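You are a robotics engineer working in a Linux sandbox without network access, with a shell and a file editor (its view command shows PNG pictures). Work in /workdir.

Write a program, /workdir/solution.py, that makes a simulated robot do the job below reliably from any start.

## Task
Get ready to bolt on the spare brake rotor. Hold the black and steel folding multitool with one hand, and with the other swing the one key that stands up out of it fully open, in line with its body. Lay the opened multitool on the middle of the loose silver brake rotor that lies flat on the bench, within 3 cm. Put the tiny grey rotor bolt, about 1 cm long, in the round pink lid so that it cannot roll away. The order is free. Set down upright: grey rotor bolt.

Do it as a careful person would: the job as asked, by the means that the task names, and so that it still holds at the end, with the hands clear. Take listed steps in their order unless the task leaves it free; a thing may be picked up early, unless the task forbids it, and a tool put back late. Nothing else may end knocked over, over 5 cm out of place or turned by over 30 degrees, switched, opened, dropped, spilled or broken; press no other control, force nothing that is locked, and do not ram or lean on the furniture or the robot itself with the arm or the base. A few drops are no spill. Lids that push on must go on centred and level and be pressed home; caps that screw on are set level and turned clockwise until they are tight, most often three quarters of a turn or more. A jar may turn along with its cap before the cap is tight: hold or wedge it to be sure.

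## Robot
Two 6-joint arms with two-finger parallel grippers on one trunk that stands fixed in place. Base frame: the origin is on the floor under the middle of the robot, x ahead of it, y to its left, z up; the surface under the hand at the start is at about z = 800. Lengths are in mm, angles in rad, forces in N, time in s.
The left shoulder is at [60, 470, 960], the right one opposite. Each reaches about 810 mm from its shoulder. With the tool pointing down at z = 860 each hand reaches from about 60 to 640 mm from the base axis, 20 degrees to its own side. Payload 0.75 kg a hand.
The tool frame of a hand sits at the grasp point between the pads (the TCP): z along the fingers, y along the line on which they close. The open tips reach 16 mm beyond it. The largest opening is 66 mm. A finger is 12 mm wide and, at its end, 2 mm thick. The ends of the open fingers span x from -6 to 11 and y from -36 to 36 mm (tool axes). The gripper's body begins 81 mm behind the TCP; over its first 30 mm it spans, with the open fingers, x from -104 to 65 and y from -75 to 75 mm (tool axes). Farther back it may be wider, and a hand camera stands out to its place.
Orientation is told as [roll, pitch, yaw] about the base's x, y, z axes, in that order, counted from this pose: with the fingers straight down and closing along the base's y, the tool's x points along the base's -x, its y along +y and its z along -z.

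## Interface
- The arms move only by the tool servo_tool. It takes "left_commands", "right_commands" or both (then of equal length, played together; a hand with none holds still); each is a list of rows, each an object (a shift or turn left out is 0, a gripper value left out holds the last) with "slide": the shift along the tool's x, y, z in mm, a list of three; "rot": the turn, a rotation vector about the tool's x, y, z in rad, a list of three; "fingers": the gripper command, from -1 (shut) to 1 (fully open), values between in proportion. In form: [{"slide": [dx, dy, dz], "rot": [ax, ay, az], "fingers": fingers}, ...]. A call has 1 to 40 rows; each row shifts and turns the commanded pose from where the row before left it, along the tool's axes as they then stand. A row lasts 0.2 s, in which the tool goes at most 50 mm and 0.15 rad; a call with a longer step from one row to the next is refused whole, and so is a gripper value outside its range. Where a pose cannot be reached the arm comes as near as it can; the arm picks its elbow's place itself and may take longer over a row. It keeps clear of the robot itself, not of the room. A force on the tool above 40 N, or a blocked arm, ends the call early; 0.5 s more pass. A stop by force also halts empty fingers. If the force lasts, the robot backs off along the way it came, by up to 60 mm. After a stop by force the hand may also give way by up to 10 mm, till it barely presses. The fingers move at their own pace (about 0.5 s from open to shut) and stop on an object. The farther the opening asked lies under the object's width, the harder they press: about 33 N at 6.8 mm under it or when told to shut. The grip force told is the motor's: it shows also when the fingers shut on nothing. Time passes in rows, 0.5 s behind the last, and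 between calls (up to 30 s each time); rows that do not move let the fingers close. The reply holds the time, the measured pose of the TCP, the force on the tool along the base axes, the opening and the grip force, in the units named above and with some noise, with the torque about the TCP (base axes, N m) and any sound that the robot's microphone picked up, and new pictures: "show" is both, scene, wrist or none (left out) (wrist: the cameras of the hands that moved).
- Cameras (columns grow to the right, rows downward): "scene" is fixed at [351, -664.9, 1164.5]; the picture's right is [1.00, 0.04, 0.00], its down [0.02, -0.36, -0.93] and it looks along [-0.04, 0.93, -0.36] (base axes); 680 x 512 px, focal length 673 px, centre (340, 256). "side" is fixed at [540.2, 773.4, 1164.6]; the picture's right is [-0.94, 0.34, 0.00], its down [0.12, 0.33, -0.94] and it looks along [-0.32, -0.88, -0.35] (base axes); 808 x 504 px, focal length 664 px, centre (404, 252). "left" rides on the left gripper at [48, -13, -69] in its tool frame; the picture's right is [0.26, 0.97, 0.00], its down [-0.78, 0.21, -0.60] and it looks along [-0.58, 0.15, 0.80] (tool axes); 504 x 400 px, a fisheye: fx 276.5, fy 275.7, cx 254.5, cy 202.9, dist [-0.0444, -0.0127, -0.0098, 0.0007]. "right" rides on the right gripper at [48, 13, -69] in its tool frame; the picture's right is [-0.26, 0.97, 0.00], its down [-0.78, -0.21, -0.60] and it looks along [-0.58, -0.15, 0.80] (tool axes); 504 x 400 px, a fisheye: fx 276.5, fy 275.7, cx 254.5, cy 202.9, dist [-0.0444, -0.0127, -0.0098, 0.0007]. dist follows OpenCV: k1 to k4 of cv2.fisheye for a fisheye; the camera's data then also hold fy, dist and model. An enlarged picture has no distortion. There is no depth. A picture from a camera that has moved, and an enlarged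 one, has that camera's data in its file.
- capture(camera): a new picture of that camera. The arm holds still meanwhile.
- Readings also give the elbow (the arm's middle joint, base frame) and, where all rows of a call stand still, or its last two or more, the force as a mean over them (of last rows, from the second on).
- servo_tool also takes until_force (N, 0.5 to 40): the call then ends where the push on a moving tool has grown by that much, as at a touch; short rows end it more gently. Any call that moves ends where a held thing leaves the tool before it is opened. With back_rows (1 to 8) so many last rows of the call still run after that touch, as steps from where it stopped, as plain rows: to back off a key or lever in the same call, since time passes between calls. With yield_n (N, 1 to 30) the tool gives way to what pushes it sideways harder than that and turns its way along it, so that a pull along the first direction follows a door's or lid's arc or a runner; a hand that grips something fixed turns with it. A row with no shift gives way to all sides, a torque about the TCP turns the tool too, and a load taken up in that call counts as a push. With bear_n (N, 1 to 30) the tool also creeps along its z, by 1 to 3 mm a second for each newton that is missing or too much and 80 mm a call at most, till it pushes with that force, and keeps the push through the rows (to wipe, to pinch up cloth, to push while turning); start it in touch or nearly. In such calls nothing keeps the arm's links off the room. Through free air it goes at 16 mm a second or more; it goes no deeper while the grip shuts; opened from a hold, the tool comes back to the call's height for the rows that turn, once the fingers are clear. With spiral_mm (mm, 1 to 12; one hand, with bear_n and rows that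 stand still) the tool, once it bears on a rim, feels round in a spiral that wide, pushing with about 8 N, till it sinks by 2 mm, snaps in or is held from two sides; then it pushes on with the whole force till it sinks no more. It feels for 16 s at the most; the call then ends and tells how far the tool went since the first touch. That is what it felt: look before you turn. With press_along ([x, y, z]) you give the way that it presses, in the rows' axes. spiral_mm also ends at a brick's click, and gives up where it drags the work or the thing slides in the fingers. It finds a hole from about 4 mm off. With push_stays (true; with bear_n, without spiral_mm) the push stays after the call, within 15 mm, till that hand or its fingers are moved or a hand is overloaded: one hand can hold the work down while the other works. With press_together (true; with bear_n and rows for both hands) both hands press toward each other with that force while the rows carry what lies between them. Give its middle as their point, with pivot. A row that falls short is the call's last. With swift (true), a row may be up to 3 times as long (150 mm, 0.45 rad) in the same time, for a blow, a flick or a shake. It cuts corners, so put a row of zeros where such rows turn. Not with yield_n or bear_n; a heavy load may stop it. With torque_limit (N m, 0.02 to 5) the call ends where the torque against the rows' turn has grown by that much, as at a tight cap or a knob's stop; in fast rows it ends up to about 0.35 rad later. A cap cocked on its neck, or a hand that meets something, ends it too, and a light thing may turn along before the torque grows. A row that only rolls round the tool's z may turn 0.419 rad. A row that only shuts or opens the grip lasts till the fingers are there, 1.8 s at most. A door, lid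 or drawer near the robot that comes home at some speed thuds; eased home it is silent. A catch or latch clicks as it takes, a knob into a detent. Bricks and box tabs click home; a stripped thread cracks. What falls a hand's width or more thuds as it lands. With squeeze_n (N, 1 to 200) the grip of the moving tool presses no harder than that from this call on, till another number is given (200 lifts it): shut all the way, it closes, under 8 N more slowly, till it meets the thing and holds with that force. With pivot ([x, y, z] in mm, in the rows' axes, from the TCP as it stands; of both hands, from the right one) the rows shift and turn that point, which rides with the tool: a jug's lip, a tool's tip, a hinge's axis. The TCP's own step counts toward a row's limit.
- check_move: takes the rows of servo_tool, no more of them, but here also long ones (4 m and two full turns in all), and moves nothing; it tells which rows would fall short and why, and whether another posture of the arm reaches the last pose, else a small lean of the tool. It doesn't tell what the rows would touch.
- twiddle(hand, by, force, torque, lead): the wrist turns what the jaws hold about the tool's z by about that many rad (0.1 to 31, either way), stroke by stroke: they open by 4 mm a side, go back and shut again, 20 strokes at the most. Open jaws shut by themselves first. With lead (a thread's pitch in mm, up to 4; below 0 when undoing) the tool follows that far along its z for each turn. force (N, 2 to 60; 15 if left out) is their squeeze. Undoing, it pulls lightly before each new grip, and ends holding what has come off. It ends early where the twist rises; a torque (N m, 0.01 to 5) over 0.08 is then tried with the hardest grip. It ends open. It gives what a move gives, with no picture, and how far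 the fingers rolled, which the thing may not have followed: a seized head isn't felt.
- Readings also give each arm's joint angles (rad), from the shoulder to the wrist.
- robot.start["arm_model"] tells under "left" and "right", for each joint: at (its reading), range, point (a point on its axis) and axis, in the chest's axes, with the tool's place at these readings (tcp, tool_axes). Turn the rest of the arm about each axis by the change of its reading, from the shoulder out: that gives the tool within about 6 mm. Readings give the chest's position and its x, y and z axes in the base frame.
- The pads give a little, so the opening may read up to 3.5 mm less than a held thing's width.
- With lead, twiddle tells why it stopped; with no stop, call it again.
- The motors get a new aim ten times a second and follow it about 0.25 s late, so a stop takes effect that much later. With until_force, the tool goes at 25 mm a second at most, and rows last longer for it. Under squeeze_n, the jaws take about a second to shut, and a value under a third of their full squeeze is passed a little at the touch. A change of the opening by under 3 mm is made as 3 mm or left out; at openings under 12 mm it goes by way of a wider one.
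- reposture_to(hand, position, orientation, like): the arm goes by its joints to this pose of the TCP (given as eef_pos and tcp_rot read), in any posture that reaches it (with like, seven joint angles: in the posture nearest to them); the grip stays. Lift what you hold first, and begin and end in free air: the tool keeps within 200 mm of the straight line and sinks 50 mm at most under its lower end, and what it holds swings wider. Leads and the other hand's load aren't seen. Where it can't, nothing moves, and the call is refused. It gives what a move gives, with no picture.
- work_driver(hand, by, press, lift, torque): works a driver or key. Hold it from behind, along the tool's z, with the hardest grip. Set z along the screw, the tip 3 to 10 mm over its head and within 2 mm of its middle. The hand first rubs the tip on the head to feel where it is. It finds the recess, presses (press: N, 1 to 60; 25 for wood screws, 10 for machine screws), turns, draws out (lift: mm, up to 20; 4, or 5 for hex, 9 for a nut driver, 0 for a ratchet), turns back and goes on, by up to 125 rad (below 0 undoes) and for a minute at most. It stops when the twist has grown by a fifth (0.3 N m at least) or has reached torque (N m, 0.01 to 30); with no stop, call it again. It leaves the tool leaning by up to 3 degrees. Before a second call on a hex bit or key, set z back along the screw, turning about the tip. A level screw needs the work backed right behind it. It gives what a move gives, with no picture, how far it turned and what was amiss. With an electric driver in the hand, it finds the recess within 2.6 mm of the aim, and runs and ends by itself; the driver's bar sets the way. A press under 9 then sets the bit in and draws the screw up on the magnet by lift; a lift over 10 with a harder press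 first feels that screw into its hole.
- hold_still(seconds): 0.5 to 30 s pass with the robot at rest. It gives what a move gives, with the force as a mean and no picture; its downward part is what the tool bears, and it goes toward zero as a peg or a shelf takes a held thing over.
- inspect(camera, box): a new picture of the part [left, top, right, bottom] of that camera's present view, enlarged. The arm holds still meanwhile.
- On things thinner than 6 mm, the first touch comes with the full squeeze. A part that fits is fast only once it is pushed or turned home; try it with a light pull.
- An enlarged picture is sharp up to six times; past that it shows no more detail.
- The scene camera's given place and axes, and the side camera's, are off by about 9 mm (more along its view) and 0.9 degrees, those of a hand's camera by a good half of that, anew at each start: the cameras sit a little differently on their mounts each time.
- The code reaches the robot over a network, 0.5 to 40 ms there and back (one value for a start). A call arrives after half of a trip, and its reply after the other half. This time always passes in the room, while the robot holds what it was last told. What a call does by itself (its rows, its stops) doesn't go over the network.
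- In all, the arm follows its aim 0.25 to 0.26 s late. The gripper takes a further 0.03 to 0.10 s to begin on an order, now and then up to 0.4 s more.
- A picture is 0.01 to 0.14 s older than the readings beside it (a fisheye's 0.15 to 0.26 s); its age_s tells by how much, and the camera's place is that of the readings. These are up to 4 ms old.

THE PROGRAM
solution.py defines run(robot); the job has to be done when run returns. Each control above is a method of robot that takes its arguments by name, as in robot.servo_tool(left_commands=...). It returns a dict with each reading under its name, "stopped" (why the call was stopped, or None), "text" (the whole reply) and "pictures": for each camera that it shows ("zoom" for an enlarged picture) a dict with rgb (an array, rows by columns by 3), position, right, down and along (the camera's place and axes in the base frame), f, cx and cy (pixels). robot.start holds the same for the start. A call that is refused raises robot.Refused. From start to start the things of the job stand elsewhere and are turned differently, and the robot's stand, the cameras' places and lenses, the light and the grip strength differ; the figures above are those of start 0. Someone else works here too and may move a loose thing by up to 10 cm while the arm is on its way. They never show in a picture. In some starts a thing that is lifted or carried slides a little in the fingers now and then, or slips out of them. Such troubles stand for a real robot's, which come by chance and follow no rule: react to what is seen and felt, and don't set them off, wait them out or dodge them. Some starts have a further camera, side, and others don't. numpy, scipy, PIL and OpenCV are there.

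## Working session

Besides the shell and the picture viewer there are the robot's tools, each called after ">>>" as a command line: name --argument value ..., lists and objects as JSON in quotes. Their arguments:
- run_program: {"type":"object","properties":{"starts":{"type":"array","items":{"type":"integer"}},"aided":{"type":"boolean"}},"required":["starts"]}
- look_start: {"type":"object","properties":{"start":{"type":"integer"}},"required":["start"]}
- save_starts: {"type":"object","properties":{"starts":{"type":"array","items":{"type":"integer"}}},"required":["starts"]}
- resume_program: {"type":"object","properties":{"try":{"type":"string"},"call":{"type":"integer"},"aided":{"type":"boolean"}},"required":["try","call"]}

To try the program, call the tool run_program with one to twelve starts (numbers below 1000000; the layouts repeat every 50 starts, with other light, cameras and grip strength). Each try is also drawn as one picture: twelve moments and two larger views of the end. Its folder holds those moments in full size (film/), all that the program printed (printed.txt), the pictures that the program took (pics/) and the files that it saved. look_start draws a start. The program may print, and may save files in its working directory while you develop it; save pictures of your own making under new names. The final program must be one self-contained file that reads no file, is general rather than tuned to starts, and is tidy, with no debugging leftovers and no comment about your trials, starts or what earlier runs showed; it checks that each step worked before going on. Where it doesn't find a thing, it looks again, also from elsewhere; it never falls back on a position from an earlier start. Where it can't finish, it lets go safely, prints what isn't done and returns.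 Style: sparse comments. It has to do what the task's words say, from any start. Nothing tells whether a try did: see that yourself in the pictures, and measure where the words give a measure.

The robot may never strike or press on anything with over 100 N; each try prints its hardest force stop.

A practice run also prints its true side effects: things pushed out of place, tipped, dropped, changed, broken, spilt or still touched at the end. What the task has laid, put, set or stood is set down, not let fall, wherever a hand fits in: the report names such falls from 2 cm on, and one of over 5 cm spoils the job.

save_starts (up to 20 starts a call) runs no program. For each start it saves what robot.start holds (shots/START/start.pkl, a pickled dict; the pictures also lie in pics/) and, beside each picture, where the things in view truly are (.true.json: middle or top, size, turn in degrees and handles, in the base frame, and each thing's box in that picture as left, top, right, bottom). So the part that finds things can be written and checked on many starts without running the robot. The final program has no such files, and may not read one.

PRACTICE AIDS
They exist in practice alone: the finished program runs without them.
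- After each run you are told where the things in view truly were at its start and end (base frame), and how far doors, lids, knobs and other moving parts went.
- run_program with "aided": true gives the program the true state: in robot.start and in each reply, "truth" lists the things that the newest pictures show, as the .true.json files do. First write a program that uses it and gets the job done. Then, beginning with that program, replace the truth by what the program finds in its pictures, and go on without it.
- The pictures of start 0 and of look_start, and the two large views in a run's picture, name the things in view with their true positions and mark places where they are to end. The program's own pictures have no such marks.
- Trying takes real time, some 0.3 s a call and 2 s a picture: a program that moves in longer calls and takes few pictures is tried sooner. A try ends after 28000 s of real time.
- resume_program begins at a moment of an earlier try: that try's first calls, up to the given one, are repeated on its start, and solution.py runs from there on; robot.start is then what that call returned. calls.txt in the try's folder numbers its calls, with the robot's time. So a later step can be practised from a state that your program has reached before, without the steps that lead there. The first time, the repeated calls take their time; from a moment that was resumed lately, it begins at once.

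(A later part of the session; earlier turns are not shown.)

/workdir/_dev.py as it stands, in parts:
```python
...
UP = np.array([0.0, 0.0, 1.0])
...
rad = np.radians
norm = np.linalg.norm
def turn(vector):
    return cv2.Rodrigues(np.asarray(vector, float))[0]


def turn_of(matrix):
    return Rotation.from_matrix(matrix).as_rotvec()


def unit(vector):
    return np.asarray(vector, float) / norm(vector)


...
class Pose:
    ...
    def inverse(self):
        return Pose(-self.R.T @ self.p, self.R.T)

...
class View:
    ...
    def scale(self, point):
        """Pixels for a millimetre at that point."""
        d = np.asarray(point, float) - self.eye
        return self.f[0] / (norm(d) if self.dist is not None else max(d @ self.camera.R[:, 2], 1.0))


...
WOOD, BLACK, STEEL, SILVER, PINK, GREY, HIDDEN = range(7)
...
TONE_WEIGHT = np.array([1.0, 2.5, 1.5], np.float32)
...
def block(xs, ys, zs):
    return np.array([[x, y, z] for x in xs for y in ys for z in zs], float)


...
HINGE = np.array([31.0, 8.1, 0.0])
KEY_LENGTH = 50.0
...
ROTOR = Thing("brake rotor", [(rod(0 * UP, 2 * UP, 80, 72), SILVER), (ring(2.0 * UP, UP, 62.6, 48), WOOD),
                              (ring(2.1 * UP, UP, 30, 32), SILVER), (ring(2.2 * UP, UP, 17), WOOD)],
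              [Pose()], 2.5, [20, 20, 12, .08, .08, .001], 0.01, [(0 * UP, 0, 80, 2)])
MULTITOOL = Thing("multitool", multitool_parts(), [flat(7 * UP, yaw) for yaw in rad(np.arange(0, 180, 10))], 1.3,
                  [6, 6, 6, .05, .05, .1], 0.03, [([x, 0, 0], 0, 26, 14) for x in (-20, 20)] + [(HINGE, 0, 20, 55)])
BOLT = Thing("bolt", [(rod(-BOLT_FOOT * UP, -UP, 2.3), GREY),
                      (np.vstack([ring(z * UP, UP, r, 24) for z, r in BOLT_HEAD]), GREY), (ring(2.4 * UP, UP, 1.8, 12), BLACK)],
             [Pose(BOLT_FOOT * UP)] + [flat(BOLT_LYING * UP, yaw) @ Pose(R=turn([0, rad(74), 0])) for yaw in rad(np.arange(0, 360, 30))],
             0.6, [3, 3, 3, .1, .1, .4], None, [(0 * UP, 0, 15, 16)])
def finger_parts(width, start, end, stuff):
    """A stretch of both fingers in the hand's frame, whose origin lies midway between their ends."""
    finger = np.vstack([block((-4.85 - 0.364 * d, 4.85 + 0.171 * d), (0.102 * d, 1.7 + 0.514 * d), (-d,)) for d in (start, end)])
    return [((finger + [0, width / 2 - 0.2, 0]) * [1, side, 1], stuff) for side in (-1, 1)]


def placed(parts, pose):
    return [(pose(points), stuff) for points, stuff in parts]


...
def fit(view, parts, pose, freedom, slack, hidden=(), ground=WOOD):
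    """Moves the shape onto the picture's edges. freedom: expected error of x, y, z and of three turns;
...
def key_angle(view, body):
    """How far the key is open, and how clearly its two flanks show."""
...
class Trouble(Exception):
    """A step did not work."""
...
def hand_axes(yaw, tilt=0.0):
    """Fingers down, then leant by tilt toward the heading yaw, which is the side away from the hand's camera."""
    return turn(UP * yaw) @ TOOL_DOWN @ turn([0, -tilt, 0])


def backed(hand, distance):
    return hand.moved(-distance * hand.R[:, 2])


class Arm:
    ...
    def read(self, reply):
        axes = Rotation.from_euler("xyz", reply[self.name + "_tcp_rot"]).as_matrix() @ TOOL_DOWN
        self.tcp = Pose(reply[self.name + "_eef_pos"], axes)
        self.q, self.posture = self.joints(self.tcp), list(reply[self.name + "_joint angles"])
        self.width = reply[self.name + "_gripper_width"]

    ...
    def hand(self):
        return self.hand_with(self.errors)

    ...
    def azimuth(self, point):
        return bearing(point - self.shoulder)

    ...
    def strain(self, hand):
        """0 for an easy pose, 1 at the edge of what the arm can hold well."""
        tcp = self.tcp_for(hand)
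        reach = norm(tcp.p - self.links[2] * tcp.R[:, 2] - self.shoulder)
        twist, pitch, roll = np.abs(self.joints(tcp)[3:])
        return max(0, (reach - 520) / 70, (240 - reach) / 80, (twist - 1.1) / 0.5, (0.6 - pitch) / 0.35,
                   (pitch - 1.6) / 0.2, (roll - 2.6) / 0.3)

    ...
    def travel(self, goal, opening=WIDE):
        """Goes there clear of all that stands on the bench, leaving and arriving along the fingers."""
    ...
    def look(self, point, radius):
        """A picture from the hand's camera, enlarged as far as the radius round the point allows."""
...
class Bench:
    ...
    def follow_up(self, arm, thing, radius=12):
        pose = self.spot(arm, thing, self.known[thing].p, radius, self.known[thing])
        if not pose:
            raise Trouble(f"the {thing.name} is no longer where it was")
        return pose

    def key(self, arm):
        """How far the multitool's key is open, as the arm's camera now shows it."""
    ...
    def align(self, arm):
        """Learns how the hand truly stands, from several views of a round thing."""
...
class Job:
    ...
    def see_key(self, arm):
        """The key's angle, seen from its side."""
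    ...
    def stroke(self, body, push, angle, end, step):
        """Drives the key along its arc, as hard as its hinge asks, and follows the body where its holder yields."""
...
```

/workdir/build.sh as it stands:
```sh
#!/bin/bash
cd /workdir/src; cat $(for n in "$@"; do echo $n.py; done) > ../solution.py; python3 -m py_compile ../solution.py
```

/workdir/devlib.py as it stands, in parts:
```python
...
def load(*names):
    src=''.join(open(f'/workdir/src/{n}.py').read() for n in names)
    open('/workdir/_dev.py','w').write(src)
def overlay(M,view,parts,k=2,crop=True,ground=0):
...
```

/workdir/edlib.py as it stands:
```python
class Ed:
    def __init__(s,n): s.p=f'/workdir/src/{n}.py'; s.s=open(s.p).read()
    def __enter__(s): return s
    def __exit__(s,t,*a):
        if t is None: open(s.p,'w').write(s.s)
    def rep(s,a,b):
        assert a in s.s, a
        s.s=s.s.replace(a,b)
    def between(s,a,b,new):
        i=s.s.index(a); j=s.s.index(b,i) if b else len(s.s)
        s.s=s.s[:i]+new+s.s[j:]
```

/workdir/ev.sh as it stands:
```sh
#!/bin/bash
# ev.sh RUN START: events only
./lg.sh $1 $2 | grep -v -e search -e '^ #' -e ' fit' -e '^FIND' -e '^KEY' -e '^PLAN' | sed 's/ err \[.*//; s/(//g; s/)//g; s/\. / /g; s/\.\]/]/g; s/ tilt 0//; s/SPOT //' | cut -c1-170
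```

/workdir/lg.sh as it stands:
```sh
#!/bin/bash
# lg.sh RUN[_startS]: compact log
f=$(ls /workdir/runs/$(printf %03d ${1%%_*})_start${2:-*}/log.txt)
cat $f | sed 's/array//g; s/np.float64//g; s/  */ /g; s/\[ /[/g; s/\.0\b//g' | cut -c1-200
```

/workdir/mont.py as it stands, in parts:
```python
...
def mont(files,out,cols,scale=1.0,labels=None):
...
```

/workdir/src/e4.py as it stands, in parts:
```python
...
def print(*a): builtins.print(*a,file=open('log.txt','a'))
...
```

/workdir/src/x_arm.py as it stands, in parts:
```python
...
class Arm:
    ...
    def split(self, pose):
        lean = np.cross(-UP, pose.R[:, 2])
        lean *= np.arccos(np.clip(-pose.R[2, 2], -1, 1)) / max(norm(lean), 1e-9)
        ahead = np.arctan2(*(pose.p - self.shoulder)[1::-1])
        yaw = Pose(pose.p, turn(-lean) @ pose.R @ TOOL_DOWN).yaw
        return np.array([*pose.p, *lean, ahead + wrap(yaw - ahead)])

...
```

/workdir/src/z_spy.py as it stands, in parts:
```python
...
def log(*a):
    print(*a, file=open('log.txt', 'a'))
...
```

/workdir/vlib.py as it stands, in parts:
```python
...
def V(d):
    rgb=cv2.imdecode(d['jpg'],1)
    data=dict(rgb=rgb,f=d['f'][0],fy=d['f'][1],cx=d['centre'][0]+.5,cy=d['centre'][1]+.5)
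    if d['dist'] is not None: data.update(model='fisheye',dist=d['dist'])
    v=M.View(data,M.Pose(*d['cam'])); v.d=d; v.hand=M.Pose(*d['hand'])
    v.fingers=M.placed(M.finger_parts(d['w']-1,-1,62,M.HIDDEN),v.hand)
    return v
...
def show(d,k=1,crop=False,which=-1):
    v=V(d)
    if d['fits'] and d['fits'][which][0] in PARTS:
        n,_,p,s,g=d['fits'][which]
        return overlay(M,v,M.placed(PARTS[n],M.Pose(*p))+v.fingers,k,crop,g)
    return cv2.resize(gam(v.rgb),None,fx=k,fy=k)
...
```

View /workdir/v/a.png

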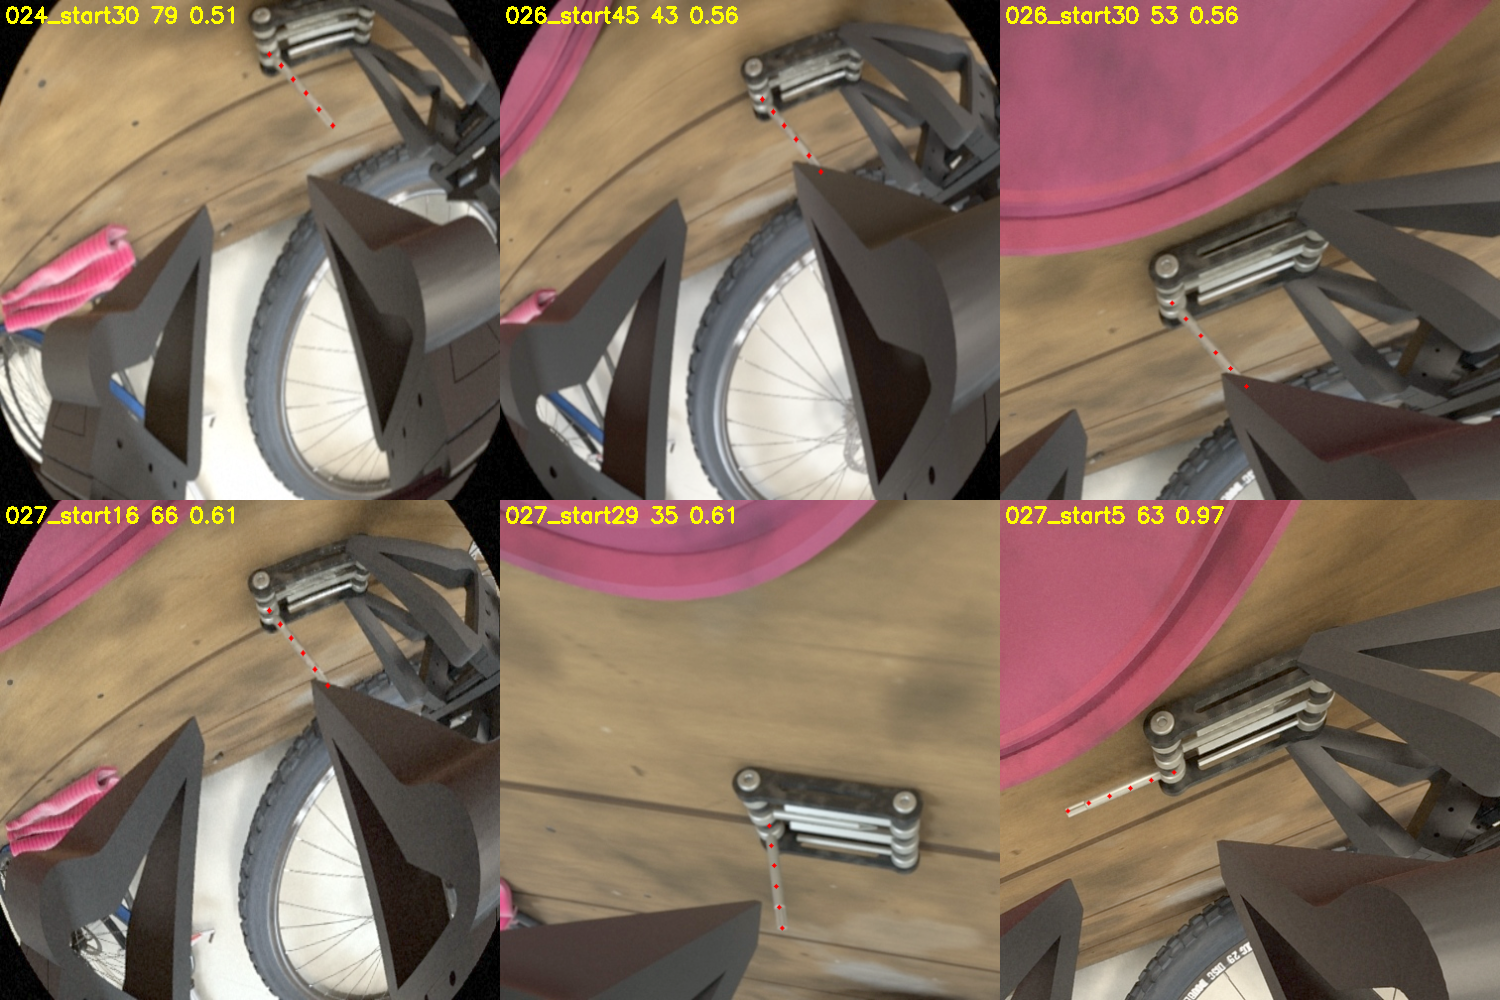

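```bash
cd /workdir; python3 - <<'E'
from edlib import Ed
with Ed('b_view') as e:
    e.rep('''    score = flanks[:, along < KEY_LENGTH].mean(1)''','''    core = profile[:, :, 6:13].mean(2) - np.median(view.smooth, (0, 1)) * TONE_WEIGHT
    flanks *= np.clip((core[..., 0] + core[..., 1] + 0.6) / 0.8, 0, 1)  # steel, not a dark groove in the wood
    score = flanks[:, along < KEY_LENGTH].mean(1)''')
with Ed('d_job') as e:
    e.rep('if score < (0.15 if thing is ROTOR else 0.25):','if score < (0.25 if thing is BOLT else 0.15):')
    e.between('    def key(self, arm):','    def align(self, arm):','''    def key(self, arm):
        """How far the multitool's key is open, and how clearly the arm's camera now shows that."""
        body = self.follow_up(arm, MULTITOOL, 30)
        angle, clarity = key_angle(arm.look(body(HINGE / 2), 72), body)
        self.key_seen = clarity > 0.55
        return angle, clarity

''')
    e.between('    def see_key(self, arm):','    def stroke(','''    def see_key(self, arm):
        """The key's angle, seen from its side, and from elsewhere too if it does not show well."""
        body, readings = self.bench.known[MULTITOOL], []
        views = [backed(Pose(body(HINGE), hand_axes(yaw, tilt)), 110) for tilt in (0.55, 0.75, 0.35)
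                 for yaw in arm.azimuth(body.p) + rad([0, 15, -15, 30, -30, 45, -45])]
        views.sort(key=lambda hand: 2 * max(arm.strain(hand), 0.5)
                   - abs(unit((hand @ arm.mount).p - body(HINGE)) @ body.R[:, 1]))
        for _ in range(3):
            arm.travel(views[0])
            readings.append(self.bench.key(arm))
            angle, clarity = max(readings, key=lambda reading: reading[1])
            views = [hand for hand in views if norm(hand.p - views[0].p) > 35 and arm.strain(hand) < 1]
            if clarity > (0.65 if angle < rad(100) else 0.8) or not views:
                break
        if clarity < 0.55:
            raise Trouble("the key is not to be seen")
        return angle

''')
    e.rep('''            angle = bench.key(arm)
''','''            angle, clarity = bench.key(arm)
            if clarity < 0.4:
                raise Trouble("the key is not to be seen")
''')
E
./build.sh a_geom b_view c_arm d_job z_spy; ./ev.sh 27 5 | grep -v " STEP" | grep -A40 TROUBLE | cut -c1-150; python3 - <<'E'
import glob,re
for f in sorted(glob.glob('/workdir/runs/027*/log.txt')):
    s=open(f).read()
    F=[max(abs(int(x)) for x in m.split()) for m in re.findall(r' F \[([^\]]*)\]',s)]
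    print(f[14:26], 'maxF',max(F),'strokes',s.count('\nSTROKE'),'min multitool share',min(float(x) for x in re.findall(r'multitool ([\d.]+) by',s)), 'bolt',sorted(float(x) for x in re.findall(r'bolt ([\d.]+) by',s))[:3], 'None',s.count(' None true'), 'held', re.findall(r'HELD v\d+ \[([\d.]+)\].*tilt (\d+)',s))
E
```

```text
TROUBLE the left arm stopped in row 7 left hand: the held thing left the tool; the commanded pose is now the measured one
RECOVER #192 t284
MULTITOOL_STEP #198 t295
 left multitool [511.4, 20.9, 807 ], -90, 0 true [522, 27, 807] yaw -90 key 173.8
 left multitool [510.7, 20.8, 807 ], -90, 0 true [522, 27, 807] yaw -90 key 173.8
 key v69 173 clarity 0.96 body yaw -90 true [522, 27, 807] yaw -90 key 173.8
 left brake rotor [477.6, 249.6, 800 ], 0, 0 true [487, 255, 801] yaw 93
 left multitool [511.2, 21.2, 807 ], -90, 0 true [522, 27, 807] yaw -90 key 173.8
 left multitool [511.1, 21 , 807 ], -90, 0 true [522, 27, 807] yaw -90 key 173.8
 left multitool [510.6, 21.5, 807 ], -90, 0 true [522, 27, 807] yaw -90 key 173.8
TAKE #219 t332 left multitool [510.6 21.5 807 ] 
SWING_KEY #220 t335
 right multitool [511.4, 19.1, 807 ], -90, 0 true [521, 27, 807] yaw -90 key 173.8
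 key v77 173 clarity 0.95 body yaw -90 true [521, 28, 807] yaw -90 key 173.8
 right multitool [513.7, 20.3, 807 ], -90, 0 true [521, 28, 807] yaw -90 key 173.8
 right multitool [513.1, 20 , 807 ], -91, 0 true [521, 28, 807] yaw -90 key 173.8
STROKE #235 t358 [513.1 20 807 ] key_fork 3.02 3.25 0.16
 right multitool [511 , 17.7, 807 ], -90, 0 true [521, 27, 808] yaw -90 key 180
 key v83 180 clarity 0.96 body yaw -90 true [521, 27, 808] yaw -90 key 180
 HELD v84 [0.68] change [1.6 -0 1.3] [-1.5 0 0.2] [-17.2 -0 13.9] at [510 21.5 807.6] -90 0.6 true [521, 27, 809] yaw -90 key 180
CARRY #250 t381 left [476.5 277.6 807.5]
 HELD v85 [0.7] change [1.9 0.1 0.9] [0.2 -0.9 -0 ] [-17.2 -0 13.9] at [479.1 256 824.1] -88 0.5 true [490, 261, 825] yaw -88 key 180
 left brake rotor [476.2, 248.3, 800 ], 0, 0 true [487, 255, 801] yaw 93
CARRY #255 t388 left [475.3 276.3 807.5]
 HELD v88 [0.7] change [2 0.1 0.8] [0.3 -0.8 0 ] [-17.2 -0 13.9] at [475.4 252.8 827.3] -88 0.4 true [486, 258, 828] yaw -89 key 180
 left brake rotor [476.3, 248.8, 800 ], 0, 0 true [487, 255, 801] yaw 93
PUT_DOWN #259 t390 left [475.3 276.8 807.5]
 -> multitool_step None
MULTITOOL_STEP #268 t401
 left multitool [478.8, 253.6, 809 ], -88, 0 true [488, 260, 809] yaw -88 key 180
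 left multitool [476.8, 253.8, 809 ], -88, 0 true [488, 260, 809] yaw -88 key 180
 key v95 180 clarity 0.88 body yaw -88 true [488, 260, 809] yaw -88 key 180
 left brake rotor [476.4, 249.5, 800 ], 0, 0 true [487, 255, 801] yaw 93
 -> multitool_step True
BOLT_STEP #278 t416
 right pink lid [384.9, -54.9, 800 ], 0, 0 true [394, -48, 806] yaw 174
 right bolt [373 , -68.4, 810.6], -3, 0 true [383, -63, 807] yaw -49
 -> bolt_step True
RECOVER #284 t427
027_start10/ maxF 19 strokes 2 min multitool share 0.62 bolt [0.68, 0.72, 0.75] None 0 held [('0.73', '2'), ('0.73', '2'), ('0.61', '0'), ('0.7', '0'), ('0.7', '2'), ('0.72', '3')]
027_start11/ maxF 20 strokes 2 min multitool share 0.57 bolt [0.72, 0.77, 0.77] None 0 held [('0.69', '2'), ('0.71', '1'), ('0.68', '0'), ('0.66', '0'), ('0.66', '0')]
027_start12/ maxF 20 strokes 2 min multitool share 0.57 bolt [0.69, 0.71, 0.76] None 0 held [('0.69', '1'), ('0.68', '0'), ('0.72', '0'), ('0.75', '1'), ('0.72', '1')]
027_start16/ maxF 20 strokes 2 min multitool share 0.63 bolt [0.0, 0.13, 0.15] None 2 held [('0.68', '2'), ('0.67', '2'), ('0.59', '0'), ('0.68', '0'), ('0.63', '1'), ('0.65', '0')]
027_start21/ maxF 20 strokes 2 min multitool share 0.68 bolt [0.66, 0.74, 0.8] None 0 held [('0.74', '0'), ('0.75', '0'), ('0.67', '0'), ('0.73', '0'), ('0.6', '0'), ('0.62', '0')]
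027_start24/ maxF 19 strokes 2 min multitool share 0.67 bolt [0.72, 0.74, 0.75] None 0 held [('0.68', '0'), ('0.71', '0'), ('0.62', '1'), ('0.66', '0'), ('0.66', '1'), ('0.64', '1')]
027_start29/ maxF 21 strokes 3 min multitool share 0.5 bolt [0.67, 0.68, 0.7] None 6 held [('0.73', '3'), ('0.73', '3'), ('0.64', '0'), ('0.62', '0'), ('0.63', '4'), ('0.63', '4'), ('0.84', '4'), ('0.82', '0'), ('0.61', '0'), ('0.35', '7'), ('0.36', '7')]
027_start32/ maxF 14 strokes 2 min multitool share 0.59 bolt [0.66, 0.69, 0.72] None 0 held [('0.78', '0'), ('0.79', '0'), ('0.71', '1'), ('0.71', '0'), ('0.68', '1'), ('0.67', '1')]
027_start4/l maxF 17 strokes 2 min multitool share 0.62 bolt [0.73, 0.75, 0.75] None 0 held [('0.77', '1'), ('0.65', '1'), ('0.69', '0'), ('0.69', '0'), ('0.64', '1'), ('0.67', '1')]
027_start47/ maxF 19 strokes 2 min multitool share 0.67 bolt [0.72, 0.72, 0.79] None 0 held [('0.74', '0'), ('0.72', '0'), ('0.74', '1'), ('0.7', '0'), ('0.72', '1'), ('0.66', '1')]
027_start5/l maxF 24 strokes 3 min multitool share 0.62 bolt [0.68, 0.71, 0.76] None 0 held [('0.76', '0'), ('0.74', '1'), ('0.67', '0'), ('0.65', '0'), ('0.68', '0'), ('0.7', '0'), ('0.7', '0')]
027_start9/l maxF 26 strokes 2 min multitool share 0.7 bolt [0.64, 0.69, 0.72] None 0 held [('0.68', '0'), ('0.66', '0'), ('0.64', '0'), ('0.66', '1'), ('0.66', '1')]
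```

```bash
cd /workdir; cat > t30.py <<'E'
from vlib import *
from _dev import *
import re
H=[]
for f in sorted(glob.glob('runs/02[4-9]*/log.txt')+glob.glob('runs/03*/log.txt')):
    ids=re.findall(r'HELD v(\d+) \[([\d.]+)\].*tilt (\d+)',open(f).read())
    if not ids: continue
    vs=views(f[:-8])
    for i,s,t in ids:
        d=vs[int(i)]; H.append((f[5:-8],int(i),float(s),int(t),d))
pickle.dump(H,open('held.pkl','wb'))
low=[h for h in H if h[2]<0.5 or h[3]>5]
print(len(H),[(h[0],h[1],h[2],h[3],h[4]['fits'][-1][0]) for h in low])
seen=set(); ims=[];L=[]
for h in low:
    k=(h[0],h[4]['fits'][-1][0],h[3])
    if k in seen: continue
    seen.add(k); ims.append(cv2.resize(show(h[4]),(400,400))); L.append(f'{h[0]} {h[1]} {h[2]} t{h[3]}')
mont(ims[:12],'v/a.png',4,1.0,L[:12])
E
python3 t30.py
```

```text
167 [('024_start1', 25, 0.51, 8, 'bolt'), ('024_start1', 28, 0.56, 8, 'bolt'), ('024_start34', 49, 0.48, 1, 'multitool'), ('024_start47', 25, 0.74, 9, 'bolt'), ('024_start47', 28, 0.64, 9, 'bolt'), ('026_start14', 16, 0.24, 9, 'bolt'), ('026_start14', 19, 0.21, 9, 'bolt'), ('026_start14', 101, 0.39, 8, 'multitool'), ('026_start14', 104, 0.4, 8, 'multitool'), ('026_start14', 124, 0.13, 13, 'bolt'), ('026_start14', 127, 0.13, 13, 'bolt'), ('026_start28', 36, 0.48, 1, 'bolt'), ('027_start29', 151, 0.35, 7, 'multitool'), ('027_start29', 154, 0.36, 7, 'multitool')]
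```

View /workdir/v/a.png

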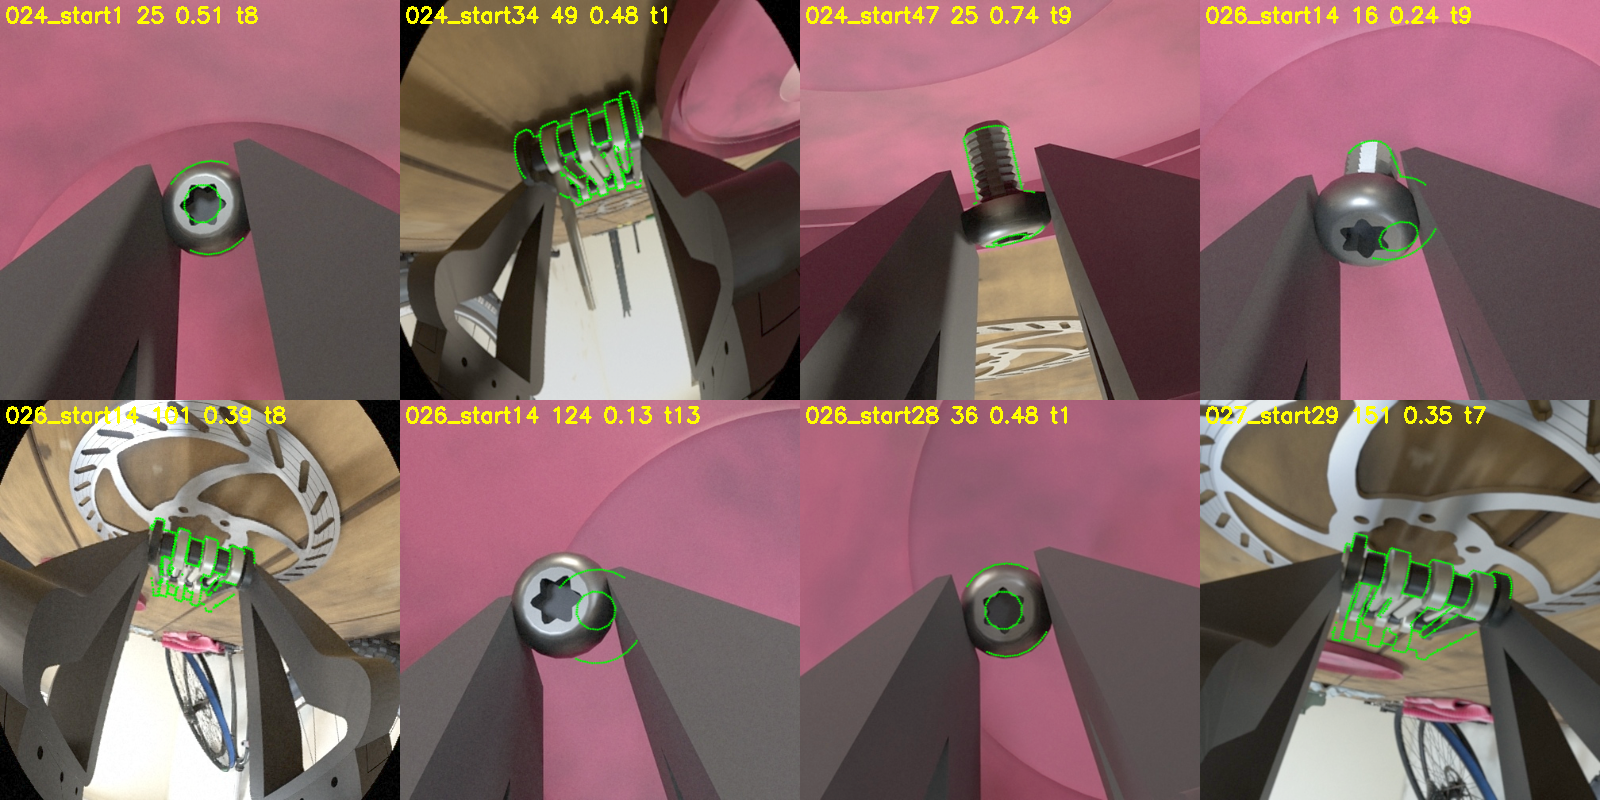

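```bash
cd /workdir; cat > t31.py <<'E'
from vlib import *
from _dev import *
T=[]
for run in sorted(glob.glob('runs/02[6-9]*')+glob.glob('runs/03*')):
    vs=views(run)
    for i,d in enumerate(vs):
        if d['fits'] and d['fits'][0][0]=='fingers':
            hand=Pose(*d['hand']); f=max(d['fits'],key=lambda f:f[3]); c=hand.inverse()@Pose(*f[2])
            print(run[5:],d['arm'],i,'w',d['w'],np.array([x[3] for x in d['fits']]),c.p,np.degrees(turn_of(c.R)))
            T.append((run,i,d,f))
pickle.dump(T,open('tips.pkl','wb'))
ims=[]
for run,i,d,f in T:
    if run.endswith(('t14','t28')) and d['arm']=='right':
        v=V(d); parts=finger_parts(d['w'],0,24,BLACK)+finger_parts(d['w'],22,60,HIDDEN)
        ims.append(overlay(M,v,placed(parts,Pose(*f[2])),800/v.w,False))
mont(ims,'v/a.png',2,1.0,list(range(len(ims))))
E
python3 t31.py
```

```text
026_start14 right 0 w 66.0 [0.48 0.25 0.1  0.61 0.39] [ 1.    7.32 -7.64] [-0.74 -0.1   0.93]
026_start14 left 34 w 66.0 [0.93 0.53 0.93 0.39 0.93] [ 2.63 -2.77 -1.14] [0.02 0.05 0.2 ]
026_start15 right 0 w 65.9 [0.7  0.7  0.6  0.7  0.31] [ 0.71 -0.11  2.28] [-0.05 -0.2   0.23]
026_start15 left 35 w 65.9 [0.92 0.04 0.92 0.23 0.92] [ 1.38 -6.71 -1.12] [-0.02 -0.2  -0.33]
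026_start28 right 0 w 66.0 [0.86 0.87 0.18 0.87 0.36] [-2.86  2.97  5.36] [ 0.69 -0.28 -0.65]
026_start28 left 45 w 66.0 [0.93 0.18 0.93 0.37 0.93] [ 0.87 -1.88 -2.02] [-0.15 -0.09  0.72]
026_start30 right 0 w 66.0 [0.9  0.9  0.56 0.9  0.32] [-4.39  2.49  7.95] [-0.19  0.1   0.2 ]
026_start30 left 25 w 66.0 [0.95 0.31 0.95 0.28 0.15] [ 3.89 -2.11  0.6 ] [ 0.05 -0.29 -0.42]
026_start34 right 0 w 66.0 [0.85 0.84 0.84 0.85 0.25] [ 1.38 -1.18  2.09] [-0.21  0.08  0.02]
026_start34 left 45 w 66.0 [0.92 0.28 0.92 0.39 0.32] [ 3.92 -2.58 -3.65] [ 0.09 -0.17  0.05]
026_start45 right 0 w 65.9 [0.88 0.5  0.88 0.61 0.37] [ 4.81 -1.82 -4.91] [-0.3  -0.02  0.32]
026_start45 left 25 w 65.9 [0.97 0.97 0.97 0.39 0.68] [ 2.9  -0.37 -5.6 ] [ 0.01 -0.02  0.11]
026_start47 right 0 w 66.0 [0.95 0.95 0.49 0.2  0.19] [ 5.59  1.42 -4.16] [-0.19 -0.13  0.08]
026_start48 right 0 w 66.0 [0.92 0.92 0.64 0.64 0.29] [ 3.53  0.66 -4.29] [ 0.27 -0.11 -0.37]
026_start48 left 81 w 66.0 [0.98 0.98 0.69 0.98 0.98] [-2.03  1.11 -0.53] [-0.19 -0.34 -0.04]
027_start10 right 0 w 65.9 [1.   0.12 0.08 1.   1.  ] [-6.12  0.87 -0.39] [ 0.05 -0.11  0.03]
027_start10 left 35 w 65.9 [0.89 0.89 0.54 0.89 0.2 ] [ 2.51  3.22 -0.9 ] [-0.3  -0.15  0.51]
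027_start11 right 0 w 66.0 [0.98 0.63 0.98 0.25 0.23] [ 4.18 -0.21  3.62] [-0.04 -0.41 -0.63]
027_start11 left 25 w 66.0 [0.45 0.03 0.84 0.22 0.47] [ 2.68 -9.05 -7.43] [-0.25 -0.16  0.36]
027_start12 right 0 w 66.1 [0.91 0.57 0.9  0.25 0.17] [ 4.37 -1.04 -1.68] [-0.2   0.07  0.27]
027_start12 left 25 w 66.1 [0.86 0.23 0.09 0.86 0.86] [-3.06  2.42 -1.58] [ 0.2   0.06 -0.18]
027_start16 right 0 w 66.0 [0.84 0.25 0.14 0.84 0.24] [ 0.26  2.29 -6.32] [ 0.07 -0.07 -0.22]
027_start16 left 48 w 66.0 [0.87 0.87 0.66 0.87 0.67] [-1.09  1.89  0.3 ] [-0.1   0.03  0.25]
027_start21 right 0 w 65.9 [0.23 0.11 0.21 0.71 0.71] [-7.61 -1.15 -0.3 ] [-0.12  0.04 -0.  ]
027_start21 left 25 w 65.9 [0.98 0.17 0.98 0.41 0.98] [-0.94 -1.73 -1.8 ] [-0.01 -0.1   0.29]
027_start24 right 0 w 66.1 [0.72 0.91 0.19 0.92 0.39] [-0.92  4.45  7.85] [ 0.13  0.07 -0.43]
027_start24 left 25 w 66.1 [0.85 0.12 0.11 0.53 0.85] [-5.04 -1.84  1.29] [ 0.04 -0.02  0.2 ]
027_start29 right 0 w 66.0 [0.8 0.8 0.8 0.8 0.8] [-7.58 -0.4  11.07] [-0.04 -0.02  0.15]
027_start29 left 25 w 66.0 [1.   0.16 0.47 1.   1.  ] [-2.15  4.76  2.84] [-0.   -0.02  0.26]
027_start32 right 0 w 66.0 [0.77 0.09 0.05 0.54 0.77] [-6.72 -4.15  2.91] [-0.09 -0.02  0.07]
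027_start32 left 25 w 66.0 [1.   1.   0.5  1.   0.27] [-0.19  2.61  1.65] [0.23 0.06 0.08]
027_start4 right 0 w 66.0 [0.84 0.11 0.13 0.84 0.84] [-6.39 -2.89  1.33] [ 0.05  0.15 -0.19]
027_start4 left 25 w 66.0 [0.98 0.14 0.16 0.98 0.98] [-5.22 -2.15 -0.26] [ 0.04 -0.07  0.17]
027_start47 right 0 w 66.0 [0.96 0.96 0.54 0.21 0.18] [ 5.49  1.42 -4.15] [-0.18 -0.13  0.08]
027_start47 left 25 w 66.0 [0.97 0.97 0.33 0.97 0.18] [0.45 6.16 4.38] [ 0.07  0.07 -0.05]
027_start5 right 0 w 65.9 [0.94 0.63 0.53 0.17 0.15] [3.89 0.98 7.62] [-0.16 -0.07  0.04]
027_start5 left 25 w 65.9 [0.91 0.59 0.6  0.91 0.05] [-2.45  7.58 -1.4 ] [-0.32 -0.03  0.66]
027_start9 right 0 w 65.9 [0.95 0.13 0.08 0.95 0.95] [-7.3  -2.17  0.77] [ 0.15 -0.4   0.02]
027_start9 left 30 w 65.9 [0.85 0.67 0.61 0.68 0.84] [-3.13 -0.35 11.85] [ 0.29 -0.01  0.15]
```

View /workdir/v/a.png

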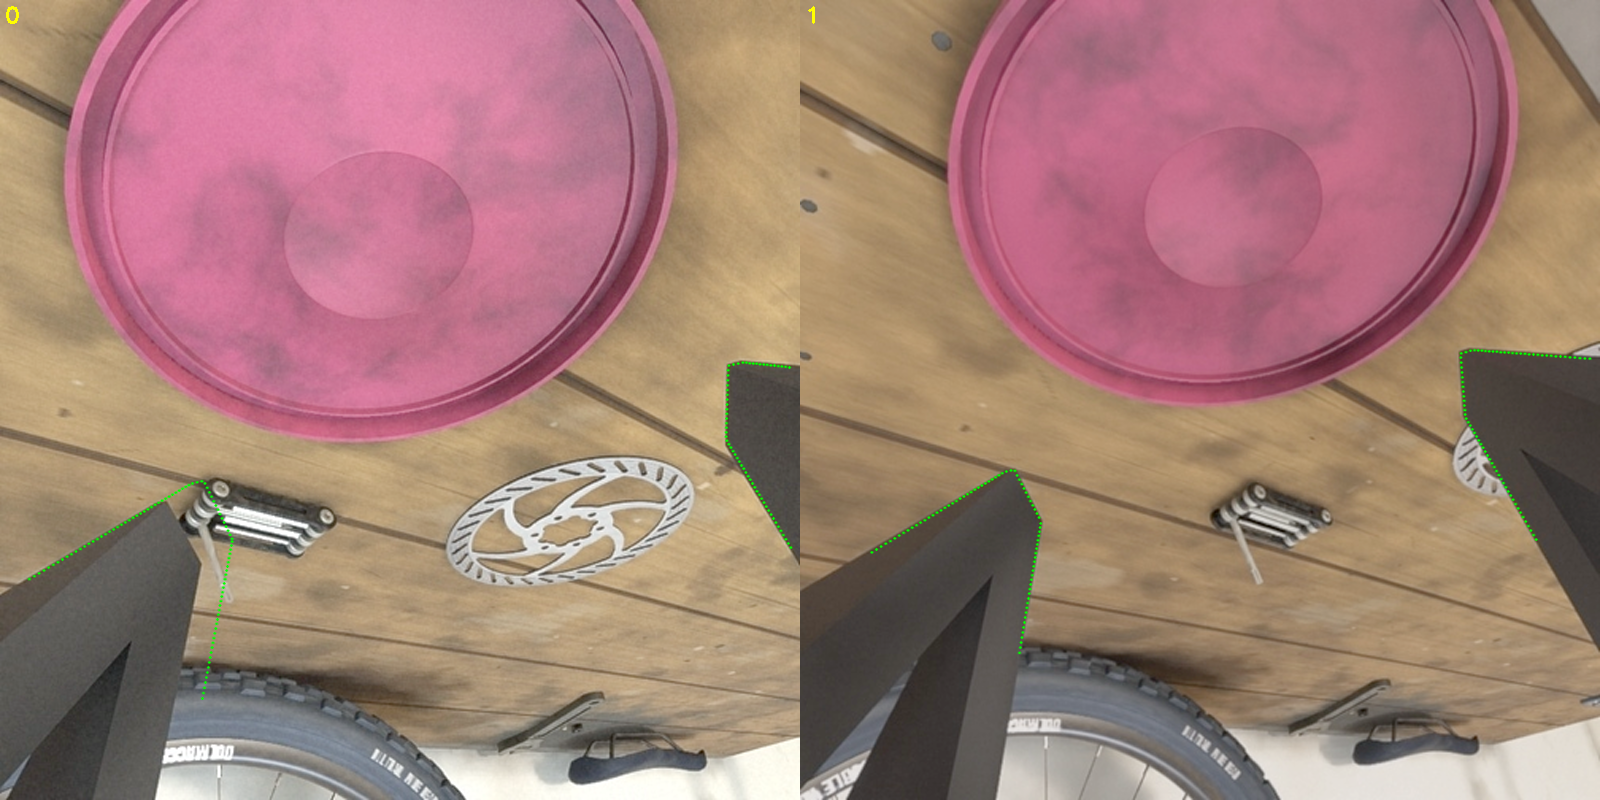

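```bash
cd /workdir; cat > t32.py <<'E'
from vlib import *
from _dev import *
from multiprocessing import Pool
T=pickle.load(open('tips.pkl','rb'))
def f(k):
    run,i,d,f0=T[k]; v=V(d); hand=Pose(*d['hand']); parts=finger_parts(d['w'],0,24,BLACK)+finger_parts(d['w'],22,60,HIDDEN)
    r=[fit(v,parts,hand@Pose(s),[8,8,8,.012,.012,.012],30) for s in [0*UP,*block((-5,5),(-5,5),(-6,6))]]
    p,s=max(r,key=lambda x:x[1])
    return f"{run[5:]} {d['arm']} old {f0[3]:.2f} new {s:.2f} hits {sum(norm(q.p-p.p)<1 for q,_ in r)} diff {hand.R.T@(p.p-f0[2][0])} {(hand.inverse()@p).p}"
H=pickle.load(open('held.pkl','rb'))
def g(k):
    run,i,s0,tilt,d=H[k]; n,p0,p1,_,ground=d['fits'][-1]; v=V(d); hand=Pose(*d['hand']); held=hand.inverse()@Pose(*p0); th=BOLT if n=='bolt' else MULTITOOL
    r=[]
    for a in (0,.12,-.12,.24,-.24):
        q,s=fit(v,th.parts,hand@Pose(R=turn([0,a,0]))@held,[2,2,2,.1,.1,.1],2.5*v.scale(p0[0]),v.fingers,ground)
        r.append((round(float(s),2),round(np.degrees(q.tilt))))
    return run,i,n,tilt,r
if __name__=='__main__':
    with Pool(2) as p:
        for r in p.imap(f,range(len(T))):
            w=r.split()
            if float(w[5])<0.8 or int(w[7])<3 or abs(float(w[5])-float(w[3]))>.03: print(r)
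        for run,i,n,tilt,r in p.imap(g,range(len(H))):
            b=max(r)
            if tilt>5 or abs(b[1]-tilt)>4: print(run,i,n,'true tilt',tilt,r)
E
time python3 t32.py
```

```text
026_start14 right old 0.61 new 0.83 hits 3 diff [ 2.48 -2.18 -6.96] [  3.48   5.15 -14.6 ]
026_start15 right old 0.70 new 0.67 hits 4 diff [ 0.13  0.01 -0.66] [ 0.84 -0.1   1.62]
026_start28 right old 0.87 new 0.82 hits 5 diff [ 0.1   0.05 -0.63] [-2.76  3.02  4.73]
026_start30 right old 0.90 new 0.84 hits 5 diff [ 0.11 -0.04 -0.85] [-4.28  2.45  7.1 ]
026_start45 right old 0.88 new 0.79 hits 5 diff [-0.02  0.09 -0.5 ] [ 4.79 -1.72 -5.42]
026_start48 right old 0.92 new 0.89 hits 5 diff [ 0.02  0.02 -0.4 ] [ 3.54  0.68 -4.69]
026_start48 left old 0.98 new 0.94 hits 5 diff [ 0.12 -0.05 -0.58] [-1.92  1.06 -1.11]
027_start10 left old 0.89 new 0.86 hits 6 diff [ 0.05 -0.1  -0.57] [ 2.55  3.12 -1.48]
027_start11 right old 0.98 new 0.95 hits 5 diff [ 0.09  0.05 -0.55] [ 4.26 -0.16  3.07]
027_start11 left old 0.84 new 0.78 hits 2 diff [ 0.11 -0.01 -0.38] [ 2.78 -9.06 -7.81]
027_start12 right old 0.91 new 0.87 hits 4 diff [ 0.03  0.07 -0.5 ] [ 4.4  -0.97 -2.18]
027_start12 left old 0.86 new 0.83 hits 6 diff [ 0.01 -0.08 -0.4 ] [-3.05  2.34 -1.99]
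027_start16 right old 0.84 new 0.80 hits 4 diff [ 0.07  0.05 -0.41] [ 0.33  2.34 -6.73]
027_start21 right old 0.71 new 0.71 hits 3 diff [ 0.08  0.04 -0.4 ] [-7.53 -1.12 -0.7 ]
027_start24 left old 0.85 new 0.77 hits 4 diff [ 0.01 -0.08 -0.52] [-5.03 -1.93  0.77]
027_start29 right old 0.80 new 0.77 hits 8 diff [ 0.19  0.09 -1.12] [-7.39 -0.32  9.95]
027_start32 right old 0.77 new 0.79 hits 3 diff [ 0.06  0.09 -0.57] [-6.66 -4.07  2.35]
027_start4 left old 0.98 new 0.94 hits 5 diff [ 0.12 -0.05 -0.65] [-5.11 -2.2  -0.91]
027_start5 left old 0.91 new 0.86 hits 3 diff [ 0.09 -0.07 -0.62] [-2.36  7.5  -2.02]
027_start9 left old 0.85 new 0.80 hits 4 diff [-0.01 -0.05 -0.42] [-3.15 -0.4  11.43]
024_start1 25 bolt true tilt 8 [(0.48, 6), (0.49, 2), (0.54, 9), (0.41, 1), (0.51, 13)]
024_start1 28 bolt true tilt 8 [(0.66, 8), (0.57, 5), (0.68, 9), (0.51, 2), (0.61, 13)]
024_start40 16 bolt true tilt 1 [(0.56, 7), (0.62, 5), (0.73, 9), (0.41, 12), (0.72, 10)]
024_start47 25 bolt true tilt 9 [(0.79, 6), (0.79, 12), (0.79, 6), (0.78, 24), (0.71, 5)]
024_start47 28 bolt true tilt 9 [(0.72, 5), (0.71, 6), (0.71, 5), (0.76, 25), (0.71, 5)]
026_start14 16 bolt true tilt 9 [(0.25, 12), (0.27, 16), (0.21, 11), (0.31, 19), (0.28, 14)]
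026_start14 19 bolt true tilt 9 [(0.22, 12), (0.28, 16), (0.19, 12), (0.42, 11), (0.27, 14)]
026_start14 101 multitool true tilt 8 [(0.38, 2), (0.66, 7), (0.35, 6), (0.68, 7), (0.3, 11)]
026_start14 104 multitool true tilt 8 [(0.37, 2), (0.65, 7), (0.32, 7), (0.66, 7), (0.3, 11)]
026_start14 124 bolt true tilt 13 [(0.12, 4), (0.18, 2), (0.14, 12), (0.16, 8), (0.11, 19)]
026_start14 127 bolt true tilt 13 [(0.14, 4), (0.17, 2), (0.11, 13), (0.17, 7), (0.12, 18)]
027_start16 29 bolt true tilt 2 [(0.71, 6), (0.66, 5), (0.68, 7), (0.84, 20), (0.65, 8)]
027_start16 32 bolt true tilt 2 [(0.73, 6), (0.72, 5), (0.74, 7), (0.83, 20), (0.68, 8)]
027_start29 151 multitool true tilt 7 [(0.35, 2), (0.62, 6), (0.35, 4), (0.48, 12), (0.29, 12)]
027_start29 154 multitool true tilt 7 [(0.34, 1), (0.64, 6), (0.35, 3), (0.48, 12), (0.28, 11)]
real	0m16.617s
user	0m31.932s
sys	0m0.481s
```

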